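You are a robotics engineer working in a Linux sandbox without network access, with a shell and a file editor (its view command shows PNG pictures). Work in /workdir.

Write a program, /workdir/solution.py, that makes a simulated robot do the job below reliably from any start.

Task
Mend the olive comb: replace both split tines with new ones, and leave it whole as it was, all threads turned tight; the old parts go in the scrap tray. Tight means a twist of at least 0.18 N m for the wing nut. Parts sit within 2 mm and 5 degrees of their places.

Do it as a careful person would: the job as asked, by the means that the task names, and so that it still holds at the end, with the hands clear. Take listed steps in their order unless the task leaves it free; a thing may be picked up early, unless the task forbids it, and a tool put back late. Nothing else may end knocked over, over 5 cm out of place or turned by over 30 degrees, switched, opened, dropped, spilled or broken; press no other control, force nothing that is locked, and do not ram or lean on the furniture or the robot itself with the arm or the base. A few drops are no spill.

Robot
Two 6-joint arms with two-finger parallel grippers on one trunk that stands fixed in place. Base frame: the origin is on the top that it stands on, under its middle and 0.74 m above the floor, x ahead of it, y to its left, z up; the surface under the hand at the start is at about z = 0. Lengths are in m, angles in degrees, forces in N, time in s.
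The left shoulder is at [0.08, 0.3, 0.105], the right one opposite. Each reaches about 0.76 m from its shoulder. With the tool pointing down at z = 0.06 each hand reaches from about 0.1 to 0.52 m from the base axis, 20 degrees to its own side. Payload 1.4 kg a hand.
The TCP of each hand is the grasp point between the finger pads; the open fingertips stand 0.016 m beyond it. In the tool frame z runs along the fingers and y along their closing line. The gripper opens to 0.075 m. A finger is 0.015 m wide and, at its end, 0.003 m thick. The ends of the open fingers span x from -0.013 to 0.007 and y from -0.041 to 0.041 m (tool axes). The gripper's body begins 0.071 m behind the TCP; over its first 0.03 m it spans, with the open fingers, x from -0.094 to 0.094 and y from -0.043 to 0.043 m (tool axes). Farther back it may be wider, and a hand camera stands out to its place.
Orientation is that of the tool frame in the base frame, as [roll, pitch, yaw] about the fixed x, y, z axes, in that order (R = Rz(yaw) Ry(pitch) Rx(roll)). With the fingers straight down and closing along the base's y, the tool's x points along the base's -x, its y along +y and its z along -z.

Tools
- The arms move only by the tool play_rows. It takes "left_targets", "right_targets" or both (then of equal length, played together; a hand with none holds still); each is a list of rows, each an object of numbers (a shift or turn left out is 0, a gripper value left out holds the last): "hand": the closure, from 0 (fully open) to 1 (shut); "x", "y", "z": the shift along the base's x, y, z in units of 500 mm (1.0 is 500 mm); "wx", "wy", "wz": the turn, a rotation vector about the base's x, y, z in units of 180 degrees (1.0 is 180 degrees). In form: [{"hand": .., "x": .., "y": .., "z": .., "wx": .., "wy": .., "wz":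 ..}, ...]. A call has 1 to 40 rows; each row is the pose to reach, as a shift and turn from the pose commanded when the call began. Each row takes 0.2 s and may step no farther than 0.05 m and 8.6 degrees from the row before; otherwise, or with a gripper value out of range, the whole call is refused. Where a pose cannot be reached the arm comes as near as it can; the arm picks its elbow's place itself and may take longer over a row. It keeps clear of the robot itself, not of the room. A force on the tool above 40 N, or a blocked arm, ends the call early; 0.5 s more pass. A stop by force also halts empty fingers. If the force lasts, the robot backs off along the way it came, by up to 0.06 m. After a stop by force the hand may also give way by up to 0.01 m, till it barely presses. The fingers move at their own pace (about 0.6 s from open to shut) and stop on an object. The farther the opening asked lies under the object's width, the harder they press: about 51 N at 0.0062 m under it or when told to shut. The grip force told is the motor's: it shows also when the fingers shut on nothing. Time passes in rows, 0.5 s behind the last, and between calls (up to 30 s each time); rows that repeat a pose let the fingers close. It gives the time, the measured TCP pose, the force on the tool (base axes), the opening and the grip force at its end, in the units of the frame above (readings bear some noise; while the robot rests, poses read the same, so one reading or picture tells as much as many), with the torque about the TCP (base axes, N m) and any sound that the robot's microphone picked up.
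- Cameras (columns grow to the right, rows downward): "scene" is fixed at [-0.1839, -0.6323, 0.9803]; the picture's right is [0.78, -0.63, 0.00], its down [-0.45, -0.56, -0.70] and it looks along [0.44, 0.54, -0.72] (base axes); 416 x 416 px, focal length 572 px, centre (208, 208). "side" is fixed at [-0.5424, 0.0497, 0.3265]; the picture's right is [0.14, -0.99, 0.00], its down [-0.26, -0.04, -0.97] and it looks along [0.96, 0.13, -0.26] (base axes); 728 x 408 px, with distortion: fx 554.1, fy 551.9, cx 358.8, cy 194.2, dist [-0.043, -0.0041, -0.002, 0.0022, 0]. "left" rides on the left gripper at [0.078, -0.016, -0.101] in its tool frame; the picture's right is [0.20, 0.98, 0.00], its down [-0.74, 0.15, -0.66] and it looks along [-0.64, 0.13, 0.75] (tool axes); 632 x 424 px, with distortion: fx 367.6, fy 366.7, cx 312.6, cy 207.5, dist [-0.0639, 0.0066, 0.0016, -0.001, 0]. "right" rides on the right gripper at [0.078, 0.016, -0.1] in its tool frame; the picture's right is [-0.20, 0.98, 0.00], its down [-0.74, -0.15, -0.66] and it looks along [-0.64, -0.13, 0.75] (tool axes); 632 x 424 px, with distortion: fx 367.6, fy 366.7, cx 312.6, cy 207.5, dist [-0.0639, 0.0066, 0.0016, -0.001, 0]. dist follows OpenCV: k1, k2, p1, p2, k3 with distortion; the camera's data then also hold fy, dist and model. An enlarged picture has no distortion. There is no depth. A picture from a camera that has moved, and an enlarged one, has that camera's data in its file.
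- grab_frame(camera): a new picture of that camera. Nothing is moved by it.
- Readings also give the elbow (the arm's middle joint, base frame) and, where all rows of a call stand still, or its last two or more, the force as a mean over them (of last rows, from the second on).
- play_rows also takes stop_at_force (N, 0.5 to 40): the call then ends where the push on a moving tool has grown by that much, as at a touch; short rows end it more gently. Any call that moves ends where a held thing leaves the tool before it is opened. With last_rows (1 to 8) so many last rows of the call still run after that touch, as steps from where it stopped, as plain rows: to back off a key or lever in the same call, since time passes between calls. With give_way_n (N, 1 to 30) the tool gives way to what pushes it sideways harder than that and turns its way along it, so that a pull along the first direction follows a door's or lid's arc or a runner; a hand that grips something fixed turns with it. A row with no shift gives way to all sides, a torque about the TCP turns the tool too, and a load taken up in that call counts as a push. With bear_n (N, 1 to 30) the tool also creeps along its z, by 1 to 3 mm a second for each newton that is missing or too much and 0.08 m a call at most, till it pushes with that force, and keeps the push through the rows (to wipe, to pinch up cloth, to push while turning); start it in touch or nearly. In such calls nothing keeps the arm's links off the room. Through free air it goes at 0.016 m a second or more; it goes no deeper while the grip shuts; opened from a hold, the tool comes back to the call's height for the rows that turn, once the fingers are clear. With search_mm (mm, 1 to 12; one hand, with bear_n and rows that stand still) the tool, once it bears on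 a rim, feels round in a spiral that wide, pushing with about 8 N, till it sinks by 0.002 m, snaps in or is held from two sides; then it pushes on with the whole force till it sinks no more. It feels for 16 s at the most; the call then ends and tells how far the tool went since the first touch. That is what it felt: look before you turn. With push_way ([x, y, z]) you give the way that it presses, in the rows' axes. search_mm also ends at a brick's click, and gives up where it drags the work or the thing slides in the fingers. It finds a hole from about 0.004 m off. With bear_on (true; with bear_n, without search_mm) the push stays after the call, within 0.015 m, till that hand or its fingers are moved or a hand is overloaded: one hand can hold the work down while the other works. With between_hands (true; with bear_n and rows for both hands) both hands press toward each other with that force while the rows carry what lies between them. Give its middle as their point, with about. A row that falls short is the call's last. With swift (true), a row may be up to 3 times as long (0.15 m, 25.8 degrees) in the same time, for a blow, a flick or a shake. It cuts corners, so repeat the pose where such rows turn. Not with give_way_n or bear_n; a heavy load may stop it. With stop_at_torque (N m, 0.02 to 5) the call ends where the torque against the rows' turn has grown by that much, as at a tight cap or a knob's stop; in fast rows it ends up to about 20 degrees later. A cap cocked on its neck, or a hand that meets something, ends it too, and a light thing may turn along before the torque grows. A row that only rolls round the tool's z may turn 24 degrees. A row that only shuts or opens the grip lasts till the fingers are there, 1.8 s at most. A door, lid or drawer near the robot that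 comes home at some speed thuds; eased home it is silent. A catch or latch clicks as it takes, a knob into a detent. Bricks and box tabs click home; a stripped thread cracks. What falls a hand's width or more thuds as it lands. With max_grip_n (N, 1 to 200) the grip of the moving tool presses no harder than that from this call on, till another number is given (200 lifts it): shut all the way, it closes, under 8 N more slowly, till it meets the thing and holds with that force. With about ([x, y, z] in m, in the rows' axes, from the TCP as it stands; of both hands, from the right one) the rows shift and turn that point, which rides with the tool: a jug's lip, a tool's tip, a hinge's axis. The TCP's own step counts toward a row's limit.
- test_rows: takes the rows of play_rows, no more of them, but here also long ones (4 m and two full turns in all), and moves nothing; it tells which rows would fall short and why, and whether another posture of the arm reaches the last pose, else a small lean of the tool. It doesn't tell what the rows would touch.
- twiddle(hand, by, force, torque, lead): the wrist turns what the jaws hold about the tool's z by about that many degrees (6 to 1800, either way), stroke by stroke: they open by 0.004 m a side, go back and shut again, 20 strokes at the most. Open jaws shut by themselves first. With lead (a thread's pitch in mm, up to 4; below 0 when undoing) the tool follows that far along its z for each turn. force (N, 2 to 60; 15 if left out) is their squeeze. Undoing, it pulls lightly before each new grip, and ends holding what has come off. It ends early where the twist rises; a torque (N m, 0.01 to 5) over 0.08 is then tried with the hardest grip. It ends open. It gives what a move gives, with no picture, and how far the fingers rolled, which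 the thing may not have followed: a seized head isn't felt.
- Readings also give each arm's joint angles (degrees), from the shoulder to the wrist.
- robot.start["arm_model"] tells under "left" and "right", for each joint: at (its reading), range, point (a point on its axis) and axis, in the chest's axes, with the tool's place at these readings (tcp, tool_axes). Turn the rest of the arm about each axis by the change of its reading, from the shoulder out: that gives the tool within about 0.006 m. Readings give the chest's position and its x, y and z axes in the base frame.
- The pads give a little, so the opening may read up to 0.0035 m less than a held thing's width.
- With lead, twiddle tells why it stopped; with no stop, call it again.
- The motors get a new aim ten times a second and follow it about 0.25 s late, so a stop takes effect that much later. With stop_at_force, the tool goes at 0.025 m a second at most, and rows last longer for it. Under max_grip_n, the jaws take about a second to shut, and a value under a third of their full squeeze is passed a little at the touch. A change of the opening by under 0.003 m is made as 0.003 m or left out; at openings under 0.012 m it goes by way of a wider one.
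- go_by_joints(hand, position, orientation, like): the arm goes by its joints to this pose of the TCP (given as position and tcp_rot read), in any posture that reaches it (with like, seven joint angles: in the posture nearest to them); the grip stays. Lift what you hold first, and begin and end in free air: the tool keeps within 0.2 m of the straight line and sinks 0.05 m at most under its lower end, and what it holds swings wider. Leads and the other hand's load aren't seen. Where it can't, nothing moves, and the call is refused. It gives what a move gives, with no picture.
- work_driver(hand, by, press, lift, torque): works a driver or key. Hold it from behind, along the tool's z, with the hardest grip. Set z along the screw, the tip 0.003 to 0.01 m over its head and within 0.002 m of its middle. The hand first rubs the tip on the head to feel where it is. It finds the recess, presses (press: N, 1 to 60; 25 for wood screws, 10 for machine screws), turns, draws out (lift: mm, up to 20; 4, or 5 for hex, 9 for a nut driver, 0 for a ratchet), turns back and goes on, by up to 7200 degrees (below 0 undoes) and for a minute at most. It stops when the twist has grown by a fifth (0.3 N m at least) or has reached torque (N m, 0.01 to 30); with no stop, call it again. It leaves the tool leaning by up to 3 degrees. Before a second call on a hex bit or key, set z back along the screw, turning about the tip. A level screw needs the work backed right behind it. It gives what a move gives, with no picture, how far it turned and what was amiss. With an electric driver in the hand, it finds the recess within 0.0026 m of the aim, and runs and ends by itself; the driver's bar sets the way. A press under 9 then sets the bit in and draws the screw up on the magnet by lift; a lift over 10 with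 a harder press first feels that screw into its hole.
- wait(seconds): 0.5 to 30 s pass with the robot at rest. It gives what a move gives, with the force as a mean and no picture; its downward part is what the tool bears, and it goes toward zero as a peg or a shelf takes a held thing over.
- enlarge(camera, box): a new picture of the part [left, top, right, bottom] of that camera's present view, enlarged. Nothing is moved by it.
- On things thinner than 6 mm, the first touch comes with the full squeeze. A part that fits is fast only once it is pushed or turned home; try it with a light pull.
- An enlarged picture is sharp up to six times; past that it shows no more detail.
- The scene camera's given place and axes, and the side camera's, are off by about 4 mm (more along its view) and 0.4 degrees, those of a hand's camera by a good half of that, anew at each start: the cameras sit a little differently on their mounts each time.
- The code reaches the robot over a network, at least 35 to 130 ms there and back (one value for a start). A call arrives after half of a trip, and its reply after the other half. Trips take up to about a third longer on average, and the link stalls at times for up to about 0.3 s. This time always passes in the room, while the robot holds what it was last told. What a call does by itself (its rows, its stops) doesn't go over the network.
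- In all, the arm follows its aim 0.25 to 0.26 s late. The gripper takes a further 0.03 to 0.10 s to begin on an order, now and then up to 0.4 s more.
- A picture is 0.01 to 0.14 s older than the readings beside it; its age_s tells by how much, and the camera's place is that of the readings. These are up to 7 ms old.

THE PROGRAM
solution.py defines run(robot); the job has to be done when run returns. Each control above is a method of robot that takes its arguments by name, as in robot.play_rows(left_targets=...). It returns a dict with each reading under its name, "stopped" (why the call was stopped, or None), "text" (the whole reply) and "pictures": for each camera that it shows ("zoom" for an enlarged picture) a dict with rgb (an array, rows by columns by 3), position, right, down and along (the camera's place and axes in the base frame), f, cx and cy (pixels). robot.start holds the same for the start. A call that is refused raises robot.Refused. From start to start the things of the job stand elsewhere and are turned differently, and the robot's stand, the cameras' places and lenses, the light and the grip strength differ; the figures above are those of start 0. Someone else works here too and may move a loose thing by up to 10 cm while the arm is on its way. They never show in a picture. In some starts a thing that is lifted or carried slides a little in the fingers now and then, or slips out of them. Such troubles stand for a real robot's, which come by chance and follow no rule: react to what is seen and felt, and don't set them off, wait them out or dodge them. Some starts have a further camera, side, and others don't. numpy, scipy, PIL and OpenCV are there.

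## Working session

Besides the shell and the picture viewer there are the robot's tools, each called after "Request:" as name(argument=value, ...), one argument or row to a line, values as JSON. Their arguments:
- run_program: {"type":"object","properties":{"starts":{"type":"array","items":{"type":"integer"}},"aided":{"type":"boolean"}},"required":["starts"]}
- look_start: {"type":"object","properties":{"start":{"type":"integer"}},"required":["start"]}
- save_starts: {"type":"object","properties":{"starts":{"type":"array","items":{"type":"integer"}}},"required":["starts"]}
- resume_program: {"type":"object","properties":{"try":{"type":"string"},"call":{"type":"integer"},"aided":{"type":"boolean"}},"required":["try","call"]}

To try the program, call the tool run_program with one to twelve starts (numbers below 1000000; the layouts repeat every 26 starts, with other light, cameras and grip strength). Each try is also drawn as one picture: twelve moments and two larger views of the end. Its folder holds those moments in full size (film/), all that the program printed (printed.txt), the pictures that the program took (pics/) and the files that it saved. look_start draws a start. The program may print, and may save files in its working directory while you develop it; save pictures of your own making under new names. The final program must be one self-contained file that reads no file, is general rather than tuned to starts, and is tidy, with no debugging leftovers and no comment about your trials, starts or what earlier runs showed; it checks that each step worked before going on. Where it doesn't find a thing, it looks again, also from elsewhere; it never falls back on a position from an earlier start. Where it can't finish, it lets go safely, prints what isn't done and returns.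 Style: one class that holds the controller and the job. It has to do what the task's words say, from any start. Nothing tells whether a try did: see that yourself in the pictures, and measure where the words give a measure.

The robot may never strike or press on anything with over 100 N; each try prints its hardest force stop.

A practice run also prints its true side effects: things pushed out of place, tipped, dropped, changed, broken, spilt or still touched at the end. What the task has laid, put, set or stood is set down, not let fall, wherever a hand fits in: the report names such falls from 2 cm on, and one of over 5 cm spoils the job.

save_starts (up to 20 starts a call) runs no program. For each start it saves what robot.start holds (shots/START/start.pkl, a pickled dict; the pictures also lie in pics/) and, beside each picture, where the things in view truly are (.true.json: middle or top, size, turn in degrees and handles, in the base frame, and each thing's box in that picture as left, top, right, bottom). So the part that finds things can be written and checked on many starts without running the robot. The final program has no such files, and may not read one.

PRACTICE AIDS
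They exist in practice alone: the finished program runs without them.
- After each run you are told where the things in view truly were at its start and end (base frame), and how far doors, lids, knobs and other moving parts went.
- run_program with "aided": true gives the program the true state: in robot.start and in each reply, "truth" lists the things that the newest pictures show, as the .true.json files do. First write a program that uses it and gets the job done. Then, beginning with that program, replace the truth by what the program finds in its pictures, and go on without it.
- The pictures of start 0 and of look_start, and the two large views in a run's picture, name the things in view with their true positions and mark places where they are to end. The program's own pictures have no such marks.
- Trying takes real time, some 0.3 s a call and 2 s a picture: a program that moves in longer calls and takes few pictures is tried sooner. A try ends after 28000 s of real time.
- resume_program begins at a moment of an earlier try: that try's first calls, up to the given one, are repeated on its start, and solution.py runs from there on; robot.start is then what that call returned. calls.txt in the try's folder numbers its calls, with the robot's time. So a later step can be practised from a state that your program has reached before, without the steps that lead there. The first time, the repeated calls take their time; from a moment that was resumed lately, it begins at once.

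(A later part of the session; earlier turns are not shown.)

```bash
cd /workdir && cat src/d_robot.py
```

```text
# --------------------------------------------------------------------------------- the robot

NUTS = ("first nut", "second nut")
SPARES = ("first spare", "second spare")
NUT_NIP, NUT_OPENING, NUT_LIFT = 9, 23, 27
DIRECTIONS = np.arange(-180, 180, 6.0)
# For each kind of part: the turns that leave it looking the same, the ways to hold it, the
# opening to come with, and the width at which the fingers then shut on it.
TINE_HANDLING = Record(
    turns=spin("z", np.arange(0, 360, 15.0)), opening=21, widths=(7.5, 13.5),
    grips=[grip_pose(height, tilt) for tilt in (10, 20, 0, 30, 40, 50) for height in (43,)])
HANDLING = {
    "tine": TINE_HANDLING, "split": TINE_HANDLING,
    "nut": Record(turns=spin("z", np.array([0, 180])), opening=NUT_OPENING, widths=(13.5, 18),
                  grips=[grip_pose(NUT_NIP, tilt) for tilt in (0, 8, 15, 22, 30)]),
    "bar": Record(turns=spin("z", np.array([0, 180])), opening=48, widths=(30, 36),
                  grips=[grip_pose(7, tilt) for tilt in (0, 8, 15, -10, -20)]),
}


class CombMender:
    """Keeps a model of the things on the table, and mends the comb with it.

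    A thing's place is given in the frame of its parent: another thing, a hand, or None for the
    table. Its place is None while it has not been found. Steps raise RuntimeError when they fail.
    """

    def __init__(self, robot):
        self.robot, self.state = robot, robot.start
        self.lenses, self.whites = dict(robot.start["pictures"]), {}
        self.rng = np.random.default_rng(0)
        self.arms = {}
        for hand in SIDES:
            mount = inv(self.reading(hand)) @ camera_pose(self.lenses[hand])
            self.arms[hand] = Record(offsets=np.zeros(6), given_mount=mount, mount=mount,
                                     aim=self.reading(hand), aim_known=False, lead=np.zeros(6),
                                     calibrated=False, parked=False)
        self.room = np.vstack([self.arm_spheres(hand) for hand in SIDES])
        parts = [("leaflet", "leaflet", None, None), ("comb", "body", None, None),
                 ("block", "block", None, None), ("tray", "tray", None, None),
                 ("bar", "bar", "comb", move(z=BAR_SEAT))]
        parts += [(name, "nut", "comb", move(x, 0, NUT_SEAT)) for name, x in zip(NUTS, STUD_PLACES)]
        parts += [(name, "tine", "block", move(x, 0, SPARE_SEAT))
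                  for name, x in zip(SPARES, SPARE_PLACES)]
        parts += [(f"tine {number}", "tine", "comb", move(x, 0, TINE_SEAT))
                  for number, x in enumerate(TINE_PLACES, 1)]
        self.things = {name: Record(kind=kind, parent=parent, place=place, rest=EYE)
                       for name, kind, parent, place in parts}
        self.orange, self.split, self.lost = {}, {}, set()
        self.home, self.leaflet_doubt = None, 20

    # ---- the model

    def reading(self, hand):
        pose = move(*np.array(self.state[hand + "_position"]) * 1000)
        pose[:3, :3] = Rotation.from_euler("xyz", self.state[hand + "_tcp_rot"], True).as_matrix()
        return pose

    def joints(self, hand):
        return joints_for(hand, self.reading(hand)) + self.arms[hand].offsets

    def opening(self, hand):
        return self.state[hand + "_gripper_width"] * 1000

    def pose(self, name):
        """Where a thing or a hand's tool is."""
        if name is None:
            return EYE
        if name in SIDES:
            return tool_pose(name, self.joints(name))
        return self.pose(self.things[name].parent) @ self.things[name].place

    def level(self, name):
        """A standing thing's pose without the small lean and height that the arm's errors lend it."""
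        root = self.things[self.root(name)]
        return flatten(root.place @ inv(root.rest)) @ root.rest @ inv(root.place) @ self.pose(name)

    def attach(self, name, parent, pose):
        self.things[name].parent, self.things[name].place = parent, inv(self.pose(parent)) @ pose

    def children(self, name):
        return [child for child, thing in self.things.items() if thing.parent == name]

    def family(self, name):
        return [name] + [part for child in self.children(name) for part in self.family(child)]

    def root(self, name):
        parent = None if name in SIDES else self.things[name].parent
        return name if parent is None else self.root(parent)

    def shape(self, name):
        return SHAPES[self.things[name].kind]

    def known(self):
        """The things that stand somewhere known and are not in a hand."""
        return [name for name in self.things if self.root(name) not in SIDES
                and self.things[self.root(name)].place is not None]

    def corners(self, name):
        points = np.vstack([solid.starts for solid in self.shape(name).solids])
        return apply(self.pose(name), points)

    def spheres(self, hand, joints, opening, loaded=True):
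        """Middles and radii of spheres on the arm, with the hand and its load last."""
        last = [hand_spheres(hand, round(opening))]
        for name in self.children(hand) if loaded else ():
            last.append(moved(self.things[name].place, self.shape(name).spheres))
        groups = LINK_SPHERES + [np.vstack(last)]
        points = [apply(frame, group[:, :3])
                  for frame, group in zip(link_frames(hand, joints), groups)]
        return np.concatenate(points, -2), np.concatenate([group[:, 3] for group in groups])

    def arm_spheres(self, hand):
        return np.column_stack(self.spheres(hand, self.joints(hand), self.opening(hand), False))

    # ---- planning

    def walls(self):
        """Directions and distances of the nearest walls that could stand behind the leaflet."""
        ways = spin("z", yaw_of(self.pose("leaflet")) + np.arange(15, 166, 25))[:, :3, 0].T
        limits = [(self.room[:, :3] @ ways + self.room[:, 3:]).max(0) + 20]
        for name in set(self.children(None)) & set(self.known()):
            limits.append((self.corners(name) @ ways).max(0) + (25 if name == "leaflet" else 110))
        return ways, np.max(limits, 0)

    def gaps(self, points, radii, skip=()):
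        """For each set of spheres, its least distance from the things, the pole and the walls."""
        known, spheres = self.known(), numbered(points, radii)
        least = np.full(len(points), float(FAR))
        lower_gaps(least, spheres, FIXTURES)
        for root in set(self.children(None)) & set(known):
            origin, local = inv(self.pose(root)), moved(inv(self.pose(root)), spheres)
            local[:, 3] += self.leaflet_doubt if root == "leaflet" else 0
            if self.children(root):
                local = local[near_boxes(local, np.vstack([self.shape(root).boxes, LOAD_SPACE]))]
            for name in set(self.family(root)) - set(skip):
                lower_gaps(least, moved(inv(origin @ self.pose(name)), local), self.shape(name).boxes)
        if "leaflet" in known:
            ways, limits = self.walls()
            large = radii > 8
            room = limits - points[:, large] @ ways - radii[large, None]
            least = np.minimum(least, room.min((1, 2), initial=FAR))
        return least

    def clearance(self, hand, joints, opening, skip=(), loaded=True):
        """For each posture, the arm's least distance from anything."""
        points, radii = self.spheres(hand, joints, opening, loaded)
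        base, wrist = len(LINK_SPHERES[0]), sum(map(len, LINK_SPHERES[:4]))
        least = self.gaps(points[:, base:], radii[base:], skip)
        unknown = {"comb", "block"} - set(self.known())
        heights = points[:, wrist:, 2] - radii[wrist:] - (110 if unknown else 0)
        least = np.minimum(least, heights.min(1))
        outer = (np.arange(len(radii)) >= wrist) & (radii > 2)
        for frame, boxes in zip(link_frames(hand, joints), OWN_BOXES):
            lower_gaps(least, numbered(apply(inv(frame), points[:, outer]), radii[outer]), boxes)
        for other in SIDES:
            if other != hand and self.arms[other].parked:
                boxes = np.insert(self.arm_spheres(other), [3, 3, 3], 0, 1)
                lower_gaps(least, numbered(points[:, radii > 2], radii[radii > 2] + 20),
                           boxes[boxes[:, 6] > 8])
        return least

    def choose(self, hand, poses, costs, lift, opening, shut=None, skip=(), need=1.5):
        """Index and cost of the best tool pose that the hand can reach from lift above it."""
        heights = np.linspace(0, lift, int(lift / 30) + 2) if lift else np.zeros(1)
        joints = joints_for(hand, move(z=heights)[:, None] @ poses)
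        room = joint_room(joints).min(0)
        costs = np.where(room > 1.5, costs + 20 / (np.abs(room) + 3), np.inf)
        order, best = np.argsort(costs)[:np.isfinite(costs).sum()], (None, np.inf)
        for first in range(0, min(len(order), 360), 12):
            chunk = order[first:first + 12]
            if costs[chunk[0]] + 1 + first / 24 > best[1]:
                break
            gaps = self.clearance(hand, joints[:, chunk].reshape(-1, 6), opening, skip, False)
            gaps = gaps.reshape(len(heights), -1).min(0)
            totals = np.where(gaps > need, costs[chunk] + 12 / (np.abs(gaps) + 1), np.inf)
            if shut and totals.min() < best[1]:
                totals[self.clearance(hand, joints[0, chunk], shut, skip, False) < 0.3] = np.inf
            if totals.min() < best[1]:
                best = chunk[totals.argmin()], totals.min()
        return best

    def route(self, hand, goal, opening):
        """Postures to pass through on a free way to goal."""
        start = self.joints(hand)
        ends = np.array([start, goal])
        at_ends = self.clearance(hand, ends, opening)

        def free(joints):
            away = joint_distance(joints[:, None], ends)
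            need = np.minimum((at_ends - 1.5 + 0.08 * away).min(1), 14)
            return self.clearance(hand, joints, opening) > need

        nodes, checked = ends, {}
        for count in (0, 120, 250, 400):
            if count:
                between = start + self.rng.uniform(-0.3, 1.3, (count, 1)).clip(0, 1) * (goal - start)
                size = self.rng.uniform(0.1, 1, (count, 1))
                shifts = size * self.rng.normal([0, 0, 70], [70, 70, 50], (count, 3))
                tries = joints_for(hand, move(*shifts.T) @ tool_pose(hand, between))
                tries += size ** 2 * self.rng.normal(0, [8, 5, 5, 12, 8, 25], (count, 6))
                tries = tries.clip(LOWEST + 3, HIGHEST - 3)
                tries = tries[joint_room(tries) > 2]
                nodes = np.vstack([nodes, tries[free(tries)]])
            lengths = joint_distance(nodes[:, None], nodes) + 40
            for (i, j), good in checked.items():
                lengths[i, j] = lengths[j, i] = lengths[i, j] if good else np.inf
            for _ in range(60):
                total, before = dijkstra(lengths, indices=0, return_predecessors=True)
                if not np.isfinite(total[1]):
                    break
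                path = [1]
                while path[0]:
                    path.insert(0, before[path[0]])
                for i, j in zip(path, path[1:]):
                    if (i, j) not in checked:
                        checked[i, j] = free(joint_line(nodes[i], nodes[j], 10)).all()
                    if not checked[i, j]:
                        lengths[i, j] = lengths[j, i] = np.inf
                        break
                else:
                    return nodes[path]
        raise RuntimeError(f"no free way for the {hand} arm")

    # ---- moving

    def send(self, hand, aims, openings=None):
        """Command the tool, a row for each pose as the motors would read it."""
        arm = self.arms[hand]
        openings = np.broadcast_to(np.nan if openings is None else openings, len(aims))
        for first in range(0, len(aims), 40):
            chunk = aims[first:first + 40]
            steps = difference(arm.aim, chunk) / [500, 500, 500, 180, 180, 180]
            rows = [dict(zip(("x", "y", "z", "wx", "wy", "wz"), step.tolist())) for step in steps]
            for row, opening in zip(rows, openings[first:]):
                if np.isfinite(opening):
                    row["hand"] = float(1 - opening / WIDEST)
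            strides = difference(np.concatenate([[arm.aim], chunk[:-1]]), chunk)
            swift = bool(norm(strides[:, :3], axis=1).max() > 48
                         or norm(strides[:, 3:], axis=1).max() > 8.4)
            self.state = self.robot.play_rows(**{hand + "_targets": rows}, swift=swift)
            arm.aim, arm.parked = chunk[-1], False
            if self.state["stopped"] or "out of reach" in self.state["text"]:
                arm.aim, arm.aim_known = self.reading(hand), False
                raise RuntimeError(f"the {hand} arm was stopped: {self.state['stopped']}")

    def play(self, hand, way, openings=None, press=0.0):
        """Move through postures, leading each joint by its lag and by what it takes to press."""
        arm, leads = self.arms[hand], []
        for change in np.diff(way, axis=0, prepend=[self.joints(hand)]):
            arm.lead = np.clip(arm.lead + 2 * change, -LAG, LAG)
            leads.append(arm.lead)
        commands = way - arm.offsets + leads + np.reshape(press, (-1, 1)) * strain(hand, way)
        self.send(hand, tool_pose(hand, commands), openings)

    def restore_aim(self, hand):
        """Make the robot's commanded pose known again, by commanding the one it stands in."""
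        arm = self.arms[hand]
        if not arm.aim_known:
            arm.aim, arm.aim_known = self.reading(hand), True
            self.state = self.robot.go_by_joints(
                hand=hand, position=list(self.state[hand + "_position"]),
                orientation=list(self.state[hand + "_tcp_rot"]),
                like=list(self.state[hand + "_joint angles"]))

    def travel(self, hand, pose, opening=None):
        self.restore_aim(hand)
        nodes = self.route(hand, joints_for(hand, pose), max(opening or 0, self.opening(hand)))
        way = [joint_line(a, b, 55) for a, b in zip(nodes, nodes[1:])]
        self.play(hand, np.vstack(way), opening)

    def slide(self, hand, pose, step=20, openings=None):
        self.play(hand, joints_for(hand, line(self.pose(hand), pose, step)), openings)

    def grip(self, hand, opening):
        self.send(hand, self.arms[hand].aim[None], opening)

    def nudge(self, hand, pose):
        """Shift the command by what the joints lack to reach pose."""
        arm, goal = self.arms[hand], joints_for(hand, pose)
        command = joints_for(hand, arm.aim) + arm.offsets + goal - self.joints(hand)
        self.send(hand, tool_pose(hand, command.clip(goal - 1.2, goal + 1.2) - arm.offsets)[None])

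    def settle(self, hand, pose, tolerance):
        for _ in range(4):
            if is_near(self.pose(hand), pose, tolerance, 1):
                break
            self.nudge(hand, pose)

    def park(self, hand, swing=50):
        """Fold the arm up, turned outward by about swing."""
        swings, reaches = grid(np.arange(-60, 81, 10), [210, 250])
        poses = (move(60, 300 * SIDES[hand]) @ spin("z", swings * SIDES[hand]) @ move(reaches)
                 @ spin("z", 180) @ grip_pose(175, 15))
        index, _ = self.choose(hand, poses, np.abs(swings - swing) / 10, 0, WIDEST, need=20)
        if index is None:
            raise RuntimeError(f"no room to fold the {hand} arm")
        if not is_near(self.pose(hand), poses[index], 20, 10):
            self.travel(hand, poses[index])
        self.arms[hand].parked = True

    def take_up(self, hand):
        """Get the other arm out of the way and this one ready for fine work."""
        for other in SIDES:
            if other != hand and not self.arms[other].parked:
                self.park(other)
        if not self.arms[hand].calibrated:
            self.calibrate(hand)
```

```bash
cd /workdir && cat src/e_sight.py
```

```text
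    # ---- seeing

    def look(self, camera, middle=None, radius=0):
        """A view from a camera, enlarged on the ball of this radius round middle if one is given."""
        lens = self.lenses[camera]
        size = np.array(lens["rgb"].shape[1::-1])
        centre = half = size / 2
        if middle is not None:
            pose = self.pose(camera) @ self.arms[camera].mount if camera in SIDES else camera_pose(lens)
            seen = apply(inv(pose), middle)
            scale = lens["f"] / max(seen[2], 30)
            half = half * np.clip(radius * scale / half[1], 1 / 6, 1)
            centre = np.clip(seen[:2] * scale + [lens["cx"], lens["cy"]], half, size - half)
        box = np.rint(np.r_[centre - half, centre + half]).astype(int).tolist()
        picture = self.robot.enlarge(camera=camera, box=box)["pictures"]["zoom"]
        view = make_view(picture, camera_pose(picture), self.whites.get(camera))
        view.camera, view.cover, self.whites[camera] = camera, [], view.white
        if camera in SIDES:
            arm = self.arms[camera]
            view.pose = self.pose(camera) @ arm.mount
            view.cover = [(hand_cover(self.opening(camera)), inv(arm.mount))]
        hide(view, np.vstack([POLE] + [self.arm_spheres(hand) for hand in SIDES if hand != camera]))
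        self.keep(view)  # DEV
        return view

    def look_at(self, camera, name, pose=None):
        points = np.vstack([self.corners(part) for part in self.family(name)])
        if pose is not None:
            points = apply(pose @ inv(self.pose(name)), points)
        middle = (points.min(0) + points.max(0)) / 2
        return self.look(camera, middle, 1.1 * norm(points - middle, axis=1).max() + 12)

    def match(self, view, name, prior, cov, coarse=False):
        """Fit a thing with all that it carries to a view; the pose found is in the base frame."""
        to_camera, family, origin = inv(view.pose), self.family(name), inv(self.pose(name))
        model = [(self.shape(part).solids, origin @ self.pose(part)) for part in family]
        around = self.known() + self.children(view.camera)
        others = [(self.shape(other).solids, to_camera @ self.pose(other)) for other in around
                  if other not in family and other != "tray"]
        sight, prior = (view, model, others + view.cover), to_camera @ prior
        start = search(sight, prior, cov, self.rng) if coarse else None
        found = fit([sight], prior, cov, start, (20, 10, 5, 3))
        self.note("match", view.camera, name, "q %.2f n %d" % (found.quality, found.count), to_vector(inv(prior) @ found.pose).round(1), coarse)  # DEV
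        found.seen, found.pose = found.pose, view.pose @ found.pose
        found.good = found.quality > 0.48 and found.count >= 30
        return found

    def standing_spread(self, view, pose, shift, turn):
        """How unsure the pose of a thing on the table is, as this camera would see it."""
        cov = spread((shift, shift, 0.5), (0.3, 0.3, turn))
        if view.camera in SIDES:
            errors = (1.5, 0.6) if self.arms[view.camera].calibrated else (6, 2.5)
            cov = cov + spread(*errors, inv(pose) @ self.pose(view.camera))
        return cov

    def spot(self, view, name):
        """Search a whole view for a thing that stands on the table."""
        thing = self.things[name]
        before, thing.place = thing.place, EYE
        points = np.vstack([moved(self.pose(part), self.shape(part).probes)
                            for part in self.family(name)])
        total, thing.place = points[:, 4].clip(0).sum(), None

        def allowed(places):
            x, y, yaw = places.T
            good = (x > -80) & (np.hypot(x, y) < 1000)
            if name == "leaflet":
                return good & (y * np.cos(yaw * RAD) > (x + 100) * np.sin(yaw * RAD))
            return good & (self.gaps(np.c_[x, y, 0 * x + 10][:, None], np.zeros(1)) > 0)

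        best = None
        for merit, place in locate(view, points, allowed, self.rng, 2):
            self.note("spot", view.camera, name, "%.2f" % (merit / total), place.round())  # DEV
            if best or merit < total * (0.5 if name in ("leaflet", "tray") else 0.25):
                break
            pose = thing.place = planar(*place)
            close = view if view.camera in SIDES else self.look_at(view.camera, name)
            found = self.match(close, name, pose, self.standing_spread(close, pose, 6, 4))
            best = found if found.good else None
        thing.place = before
        return best

    def find(self, *names):
        """Find things anywhere on the table, swinging the arms aside and about as need be."""
        missing = list(names)
        for swing in (None, 50, 15, -25, 80, -55):
            for hand in SIDES if swing is not None else ():
                self.park(hand, swing)
            for camera in sorted(self.lenses, key=lambda camera: camera in SIDES):
                view = self.look(camera)
                for name in list(missing):
                    found = self.spot(view, name)
                    if found:
                        self.things[name].place = flatten(found.pose)
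                        missing.remove(name)
                if not missing:
                    return
        raise RuntimeError(f"cannot find the {' or the '.join(missing)}")

    def see(self, hand, name):
        """Correct a standing thing's place by the hand's camera; look farther if it is not there."""
        prior = self.level(name)
        view = self.look_at(hand, name)
        found = self.match(view, name, prior, self.standing_spread(view, prior, 4, 3))
        if not found.good:
            found = self.match(view, name, prior, self.standing_spread(view, prior, 15, 12), True)
        if not found.good:
            found = self.spot(self.look(hand), name)
        if not found:
            self.lose(name)
        self.things[name].place = found.pose
        return view

    def lose(self, name):
        self.lost.add(name)
        raise RuntimeError(f"the {name} is not where it was")

    def see_held(self, hand):
        """Measure how the part in the hand sits in the fingers."""
        name, = self.children(hand)
        view, pose = self.look_at(hand, name), self.pose(name)
        nip = inv(self.things[name].place) @ NIP
        twist = 8 if self.things[name].kind == "nut" else 1
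        for slip, coarse in ((1, False), (4, True)):
            cov = spread((1.5 * slip, 0.5, 1.5 * slip), (1, 2 * slip, twist), nip)
            found = self.match(view, name, pose, cov, coarse)
            if found.good:
                return self.attach(name, hand, found.pose)
        raise RuntimeError(f"cannot make out the {name} in the hand")

    def see_nut(self, view, name, turn=10):
        """Measure the direction of a nut's wings and its height on its stud."""
        pose = self.pose(name)
        cov = spread((0.3, 0.3, 1), (0.3, 0.3, turn))
        found = self.match(view, name, pose, cov)
        if not found.good:
            tries = [self.match(view, name, pose @ spin("z", yaw), cov) for yaw in range(30, 180, 30)]
            found = max(tries, key=lambda found: found.quality)
        if not found.good:
            self.lose(name)
        old, new = self.things[name].place, inv(self.pose("comb")) @ found.pose
        height = np.clip(0.7 * old[2, 3] + 0.3 * new[2, 3], NUT_SEAT, STUD_TOP)
        self.things[name].place = move(old[0, 3], 0, height) @ spin("z", yaw_of(new))

    def weigh_tines(self, view):
        """Add to each tine in the comb how orange its visible points look."""
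        parts = [(self.shape(part).solids, inv(view.pose) @ self.pose(part))
                 for part in self.family("comb")] + view.cover
        orange = colour_maps(view, 1.5)[ORANGE]
        for name in self.children("comb"):
            if self.things[name].kind == "tine":
                seen = apply(inv(view.pose) @ self.pose(name), beads((0, 0, 35), (0, 0, 80), 0, 12)[:, :3])
                pixels = project(view, seen)
                reach, _, _ = cast(parts, rays_of(view, pixels))
                shown = ((np.abs(reach - norm(seen, axis=1)) < 12) & (pixels > 0).all(1)
                         & (pixels < view.size - 1).all(1))
                self.orange.setdefault(name, []).extend(sample_at(orange, pixels[None])[0][shown])

    def viewpoint(self, hand, target, avoid=()):
        """A free tool pose from which the hand's camera sees target, unlike the postures to avoid."""
        for farthest in (300, 450, 650):
            heading, slope, away, roll = self.rng.uniform(
                [0, 28, 190, -25], [360, 62, farthest, 25], (2500, 4)).T
            poses = (move(*target) @ spin("z", heading) @ spin("x", -90 - slope) @ move(z=-away)
                     @ spin("z", roll) @ spin("x", -8) @ inv(self.arms[hand].mount))
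            joints = joints_for(hand, poses)
            costs = joint_distance(joints, self.joints(hand)) / 100
            if len(avoid):
                unlike = norm((joints[:, None] - avoid) * [1, 1, 1, 1, 1.5, 0.6], axis=2).min(1)
                costs = costs - np.minimum(unlike, 70) / 10
            costs = costs + np.maximum(125 - poses[:, 2, 3], 0)
            index, _ = self.choose(hand, poses, costs, 0, WIDEST, need=25)
            if index is not None:
                return poses[index]
        raise RuntimeError(f"the {hand} camera cannot be brought to look")

    def calibrate(self, hand):
        """Find how the camera sits on the hand, and the joints' offsets, from views of the comb."""
        arm, fingers, views = self.arms[hand], [], []
        mount = Record(pose=inv(arm.given_mount),
                       cov=spread((2.3, 2.3, 4.5), 0.25, arm.given_mount))
        for opening in (75, 45, 20, 60, 30) * 3:
            target = apply(self.pose("comb"), [0, 0, 40])
            self.travel(hand, self.viewpoint(hand, target, [view.joints for view in views]), opening)
            if len(fingers) < 4:
                close = self.look(hand, apply(self.pose(hand), [-5, 0, 5]), 42)
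                fingers.append((close, [(finger_solids(self.opening(hand)), EYE)], ()))
                found = fit(fingers, mount.pose, mount.cov, reaches=(40, 25, 15, 8, 5, 3))
                self.note("fingers q %.2f" % found.quality, to_vector(mount.pose @ arm.given_mount).round(1), to_vector(found.pose @ arm.given_mount).round(2))  # DEV
                seat, arm.mount = found, inv(found.pose)
            view = self.look(hand)
            found = self.spot(view, "comb")
            if not found:
                self.find("comb")
                views = []
                continue
            found = self.match(view, "comb", found.pose, spread(10, 5))
            self.things["comb"].place = found.pose
            self.weigh_tines(view)
            found.joints = self.joints(hand) - arm.offsets
            views.append(found)
            while not self.solve_offsets(hand, views, seat) and len(views) > 1:
                del views[0]
            if len(views) == 5:
                arm.calibrated = True
                return
        raise RuntimeError(f"cannot calibrate the {hand} arm")

    def solve_offsets(self, hand, views, seat):
        """Fit the offsets and the camera's seat to the views; tells whether they agree."""
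        arm, anchor = self.arms[hand], flatten(self.pose("comb"))
        joints, seen = (np.array([getattr(view, key) for view in views]) for key in ("joints", "seen"))
        play = [spread(0.7, 0.25, inv(view.seen) @ seat.pose) for view in views]
        weights = inv(np.linalg.cholesky([view.cov + cov for view, cov in zip(views, play)]))

        def unpack(x):
            return x[:6], inv(seat.pose @ from_vector(x[6:12])), anchor @ planar(*x[12:])

        def misses(x):
            offsets, mount, comb = unpack(x)
            errors = to_vector(inv(tool_pose(hand, joints + offsets) @ mount @ seen) @ comb)
            return np.r_[(weights @ errors[..., None]).ravel(), x[:6] / [0.5, 1.5, 1.5, 2, 2, 2],
                         np.linalg.solve(np.linalg.cholesky(seat.cov), x[6:12]), x[12:] / 100]

        solved = least_squares(misses, np.r_[arm.offsets, np.zeros(9)], loss="soft_l1", f_scale=2)
        self.note("offsets", len(views), solved.x.round(2), "cost %.1f" % solved.cost, np.abs(solved.fun).max().round(1))  # DEV
        arm.offsets, arm.mount, self.things["comb"].place = unpack(solved.x)
        return np.abs(solved.fun).max() < 7
```

```bash
cd /workdir && sed -n 1,270p src/f_job.py
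```

```text
    # ---- carrying

    def table_outline(self):
        """The part of the table that is sure to be there: what lies between the things on it."""
        marks = [self.corners(name)[:, :2] for name in ("comb", "block", "tray")]
        marks += [apply(self.pose("leaflet"), [(-210, -97, 0), (210, -97, 0)])[:, :2],
                  [(0, 0), (60, 300), (60, -300)]]
        return Delaunay(np.vstack(marks))

    def table_spots(self, name):
        """Poses and costs for laying a part on a free bit of table, near the comb."""
        table, comb = self.table_outline(), self.pose("comb")[:2, 3]
        x, y, yaw = self.rng.uniform([80, comb[1] - 400, -180], [520, comb[1] + 400, 180], (1500, 3)).T
        poses = planar(x, y, yaw) @ self.things[name].rest
        rim = self.shape(name).spheres
        rim = rim[::len(rim) // 40 + 1]
        points = apply(poses, rim[:, :3])
        inside = np.all([table.find_simplex(points[..., :2] + shift) >= 0
                         for shift in ((20, 0), (-20, 0), (0, 20), (0, -20))], (0, 2))
        gaps = self.gaps(points, rim[:, 3] + 30, [name]) + 30
        good = inside & (gaps > 25)
        costs = norm(poses[:, :2, 3] - comb, axis=1) / 150 + (60 - gaps) / 8
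        return poses[good], costs[good]

    def tray_spots(self, count):
        """Poses and costs for a tine that lies in the tray, or slants with its peg on the floor."""
        x, y, yaw, slant, roll = self.rng.uniform([-35, -50, 0, 0, 0], [35, 50, 360, 48, 360], (count, 5)).T
        poses = planar(x, y, yaw) @ spin("y", 90 - slant) @ move(z=-40) @ spin("z", roll)
        spheres = np.array([(0, 0, 3, 4), (0, 0, 16, 8.5), (0, 0, 90, 2.5)])
        points = apply(poses, spheres[:, :3])
        poses[:, 2, 3] += TRAY_FLOOR + 2 - (points[..., 2] - spheres[:, 3]).min(1)
        spare = ([54, 69] - np.abs(points[..., :2])).min((1, 2))
        good = (spare > 3) & (np.abs(poses[:, 2, 1]) < 0.55)
        costs = (slant / 20) ** 2 + 15 / (spare + 1) + 4 * np.abs(poses[:, 2, 1])
        return flatten(self.pose("tray")) @ poses[good], costs[good]

    def comb_spots(self, name, x, z):
        turns = HANDLING[self.things[name].kind].turns
        return flatten(self.pose("comb")) @ move(x, 0, z) @ turns, np.zeros(len(turns))

    def lift_for(self, name, base):
        """How far above its place on base a part is brought or taken away."""
        if base in (None, "tray"):
            return 45
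        return {"bar": 84, "nut": NUT_LIFT}.get(self.things[name].kind, 66)

    def plan_carry(self, name, base, spots, hands=SIDES, grips=None):
        """The hand and grip with which a part can be both taken and put on one of the spots."""
        thing = self.things[name]
        handling, best = HANDLING[thing.kind], Record(cost=np.inf)
        openings = handling.opening, np.mean(handling.widths)
        starts = self.level(name) @ handling.turns
        for hand in hands:
            for rank, grip in enumerate(grips or handling.grips):
                cost = rank * 0.3 + (0 if self.arms[hand].calibrated else 5)
                takes = starts @ grip
                askew = np.where(np.abs(takes[:, 2, 1]) < 0.15, 0, np.inf)
                index, more = self.choose(hand, takes, askew, self.lift_for(name, thing.parent),
                                          *openings, [name])
                if cost + more < best.cost:
                    cost += more + self.choose(hand, spots[0] @ grip, spots[1],
                                               self.lift_for(name, base), *openings, [name])[1]
                    if cost < best.cost:
                        best = Record(cost=cost, hand=hand, turn=handling.turns[index], grip=grip, rank=rank)
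        return best if np.isfinite(best.cost) else None

    def approach(self, hand, base, place, lift, opening=None):
        """Bring the tool, or the part that it holds, over its place on base, by sight."""
        for turn in range(5):
            held = self.children(hand)
            target = self.pose(base) @ place @ (inv(self.things[held[0]].place) if held else EYE)
            above = move(z=lift) @ target
            if joint_room(joints_for(hand, np.array([target, above]))).min() < 0:
                break
            if turn and is_near(self.pose(hand), above, 6, 4):
                return target
            self.travel(hand, above, opening)
            if held:
                self.see_held(hand)
            if base:
                self.see(hand, self.root(base))
        raise RuntimeError(f"the {hand} hand cannot get into place")

    def close_on(self, hand, name):
        self.grip(hand, 0)
        least, most = HANDLING[self.things[name].kind].widths
        self.note("closed on", name, self.opening(hand))  # DEV
        if not least < self.opening(hand) < most:
            raise RuntimeError(f"the fingers did not close rightly on the {name}")

    def pick(self, name, base, spots, hands=SIDES, grips=None):
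        """Take a part so that it can go on one of the spots; gives the hand that holds it."""
        thing = self.things[name]
        if thing.parent in SIDES:
            return thing.parent
        plan = self.plan_carry(name, base, spots, hands, grips)
        if not plan:
            raise RuntimeError(f"no way to carry the {name}")
        hand, lift = plan.hand, self.lift_for(name, thing.parent)
        self.note("pick", name, hand, "cost %.1f rank %d" % (plan.cost, plan.rank))  # DEV
        self.take_up(hand)
        target = self.approach(hand, name, plan.turn @ plan.grip, lift, HANDLING[thing.kind].opening)
        self.slide(hand, target)
        self.settle(hand, target, 1)
        self.close_on(hand, name)
        self.attach(name, hand, self.pose(name) @ plan.turn)
        self.slide(hand, move(z=lift) @ target, 14)
        self.close_on(hand, name)
        return hand

    def bring(self, hand, base, spots):
        """Bring the part held over the best of the spots; gives that spot's place on base."""
        name, = self.children(hand)
        handling, lift = HANDLING[self.things[name].kind], self.lift_for(name, base)
        index, _ = self.choose(hand, spots[0] @ inv(self.things[name].place), spots[1], lift,
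                               handling.opening, self.opening(hand))
        if index is None:
            raise RuntimeError(f"no way to put the {name} in place")
        place = inv(self.level(base) if base else EYE) @ spots[0][index]
        self.approach(hand, base, place, lift)
        return place

    def tool_for(self, hand, pose):
        """The tool's pose with the part that it holds at pose."""
        name, = self.children(hand)
        return pose @ inv(self.things[name].place)

    def release(self, hand, base, place):
        name, = self.children(hand)
        lift = self.lift_for(name, base)
        way = joints_for(hand, line(self.pose(hand), move(z=lift) @ self.pose(hand)))
        self.play(hand, self.joints(hand)[None])
        self.grip(hand, HANDLING[self.things[name].kind].opening)
        self.things[name].parent, self.things[name].place = base, place
        self.play(hand, way)

    def lay_down(self, hand, base, spots):
        place = self.bring(hand, base, spots)
        self.slide(hand, move(z=-2.5) @ self.tool_for(hand, self.pose(base) @ place), 12)
        self.release(hand, base, place)

    def insert(self, hand, place, depth):
        """Lower the part held into its place in the comb, which it enters depth above that."""
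        name, = self.children(hand)
        for attempt in range(6):
            self.slide(hand, self.tool_for(hand, self.pose("comb") @ move(z=depth + 9) @ place), 14)
            self.see_held(hand)
            self.see(hand, "comb")
            aside = move(*(self.rng.normal(0, 0.35 * attempt, 2)))
            target = self.tool_for(hand, self.pose("comb") @ aside @ place)
            self.slide(hand, move(z=depth + 5) @ target, 4)
            self.nudge(hand, move(z=depth + 2) @ target)
            self.settle(hand, move(z=depth + 2) @ target, 0.7)
            self.note("before entry", difference(self.pose(hand), move(z=depth + 2) @ target).round(1))  # DEV
            aim = self.arms[hand].aim
            self.send(hand, line(aim, move(z=-depth - 7) @ aim, 4))
            self.note("after entry", difference(self.pose(hand), target).round(1), self.state[hand + "_ft_force"])  # DEV
            if self.pose(hand)[2, 3] < target[2, 3] + 2.5:
                return self.release(hand, "comb", place)
        raise RuntimeError(f"the {name} does not go into its place")

    # ---- turning nuts

    def stroke_merits(self, hand, name, x, tilt):
        """For each middle direction of a half turn, the least room that the hand has in it."""
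        heights = np.array([[NUT_SEAT], [STUD_TOP], [NUT_SEAT + NUT_LIFT]])
        stud = flatten(self.pose("comb")) @ move(x)
        poses = move(*stud[:2, 3], heights) @ spin("z", DIRECTIONS) @ grip_pose(NUT_NIP, tilt)
        joints, skip = joints_for(hand, poses), [name, "bar", "comb"]
        turning = np.minimum(joint_room(joints).min(0) - 1.5, 8)
        ends, some = turning.copy(), turning > 0
        if some.sum() > len(DIRECTIONS) / 2:
            ends[some], lifted, shut = (
                self.clearance(hand, joints[level, some], opening, skip, False) - 1.5
                for level, opening in ((0, NUT_OPENING), (2, NUT_OPENING), (0, 16)))
            turning[some] = np.min([turning[some], lifted, shut], 0)
        return np.min([np.roll(turning, k) for k in range(-16, 17)]
                      + [np.roll(ends, k) for k in (-16, -14, 14, 16)], 0)

    def plan_strokes(self, name, x, least=0):
        """The hand, the tilt and the middle direction for half turns of a nut on the stud at x."""
        best = None
        for hand in SIDES:
            for tilt in (0, 6, 12, 18, 24, 32):
                merits = self.stroke_merits(hand, name, x, tilt)
                index = (merits + 0.1 * (np.roll(merits, 1) + np.roll(merits, -1))).argmax()
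                worth = merits[index] - tilt / 12 + 2 * self.arms[hand].calibrated
                if merits[index] > least and (not best or worth > best.worth):
                    best = Record(hand=hand, tilt=tilt, middle=DIRECTIONS[index], worth=worth,
                                  least=merits[index], grip=grip_pose(NUT_NIP, tilt))
        return best

    def prepare_strokes(self, name, x):
        plan = self.plan_strokes(name, x)
        if not plan:
            self.make_room(lambda: self.plan_strokes(name, x, least=2))
            plan = self.plan_strokes(name, x)
        if not plan:
            raise RuntimeError(f"no room to turn the {name}")
        self.note("strokes", name, plan.hand, plan.tilt, plan.middle, "least %.1f" % plan.least)  # DEV
        self.take_up(plan.hand)
        return plan

    def stroke_start(self, name, plan, way):
        """The tool's pose on a nut for a stroke this way (1 undoes), and the angle it can turn."""
        pose = self.pose(name)
        ahead = wrap(way * (yaw_of(pose) - plan.middle) + 18, 180) - 18
        ahead = max(ahead, -96)
        start = pose @ spin("z", plan.middle + way * ahead - yaw_of(pose))
        return start @ plan.grip, way * (96 - ahead)

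    def grip_nut(self, name, plan, way):
        """Look at a nut on its stud and grip it; gives the tool's pose and the stroke's angle."""
        hand = plan.hand
        for _ in range(5):
            target, _ = self.stroke_start(name, plan, way)
            lifts = move(z=np.array([NUT_LIFT, 45, 65]))
            if not is_near(self.pose(hand), lifts[0] @ target, 45, 25):
                reached = joint_room(joints_for(hand, lifts @ target)) > 2
                self.travel(hand, lifts[max(reached.sum() - 1, 0)] @ target, NUT_OPENING)
            elif not is_near(self.pose(hand), lifts[0] @ target, 7, 14):
                self.travel(hand, lifts[0] @ target, NUT_OPENING)
            self.see_nut(self.see(hand, "comb"), name)
            target, angle = self.stroke_start(name, plan, way)
            if is_near(self.pose(hand), lifts[0] @ target, 7, 14):
                break
        else:
            raise RuntimeError(f"cannot get over the {name}")
        way_down = np.vstack([line(self.pose(hand), move(z=20) @ target, 20, 16)[-2:],
                              line(move(z=20) @ target, target, 20)])
        self.play(hand, joints_for(hand, way_down), NUT_OPENING)
        self.settle(hand, target, 1.6)
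        self.close_on(hand, name)
        return target, angle

    def screw(self, name, angles):
        """The motions that take a nut along its thread by these angles."""
        axis = self.pose(name)
        return axis @ move(z=angles * PITCH / 360) @ spin("z", angles) @ inv(axis)

    def turn(self, hand, name, start, angle, let_go=False):
        """Turn a gripped nut, pressing lightly so that the comb stays; gives the tool's end pose."""
        motions = self.screw(name, eased(abs(angle) / 15) * angle)
        way = np.vstack([motions, motions[-1:]]) @ start
        press, openings, end = [4] * len(motions) + [0], [0] * len(way), way[-1]
        if let_go:
            away = self.way_back(name, end, angle)
            way, press = np.vstack([way, away]), press + [0] * len(away)
            openings += [NUT_OPENING] * len(away)
        self.play(hand, joints_for(hand, way), openings, press)
        self.attach(name, "comb", motions[-1] @ self.pose(name))
        return end

    def way_back(self, name, end, angle):
        """Poses that open the hand on a nut, rise over its wings and turn half a turn back."""
        top = move(z=NUT_LIFT) @ end
        back = self.screw(name, -np.sign(angle) * 180 * eased(180 / 23)) @ top
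        return np.vstack([[end, end], line(end, top, NUT_LIFT), back])

    def comes_off(self, hand, name, pose):
        """Pull lightly at a gripped nut. If it comes away it stays in the hand, else it is lowered."""
        place = self.things[name].place
        self.attach(name, hand, self.pose(name))
        self.slide(hand, move(z=11) @ pose, 6)
        self.see(hand, "comb")
        height = (inv(self.pose("comb")) @ self.pose(name))[2, 3]
        self.note("pull", name, "%.1f -> %.1f" % (place[2, 3], height))  # DEV
        if height > STUD_TOP + 3:
            return True
```

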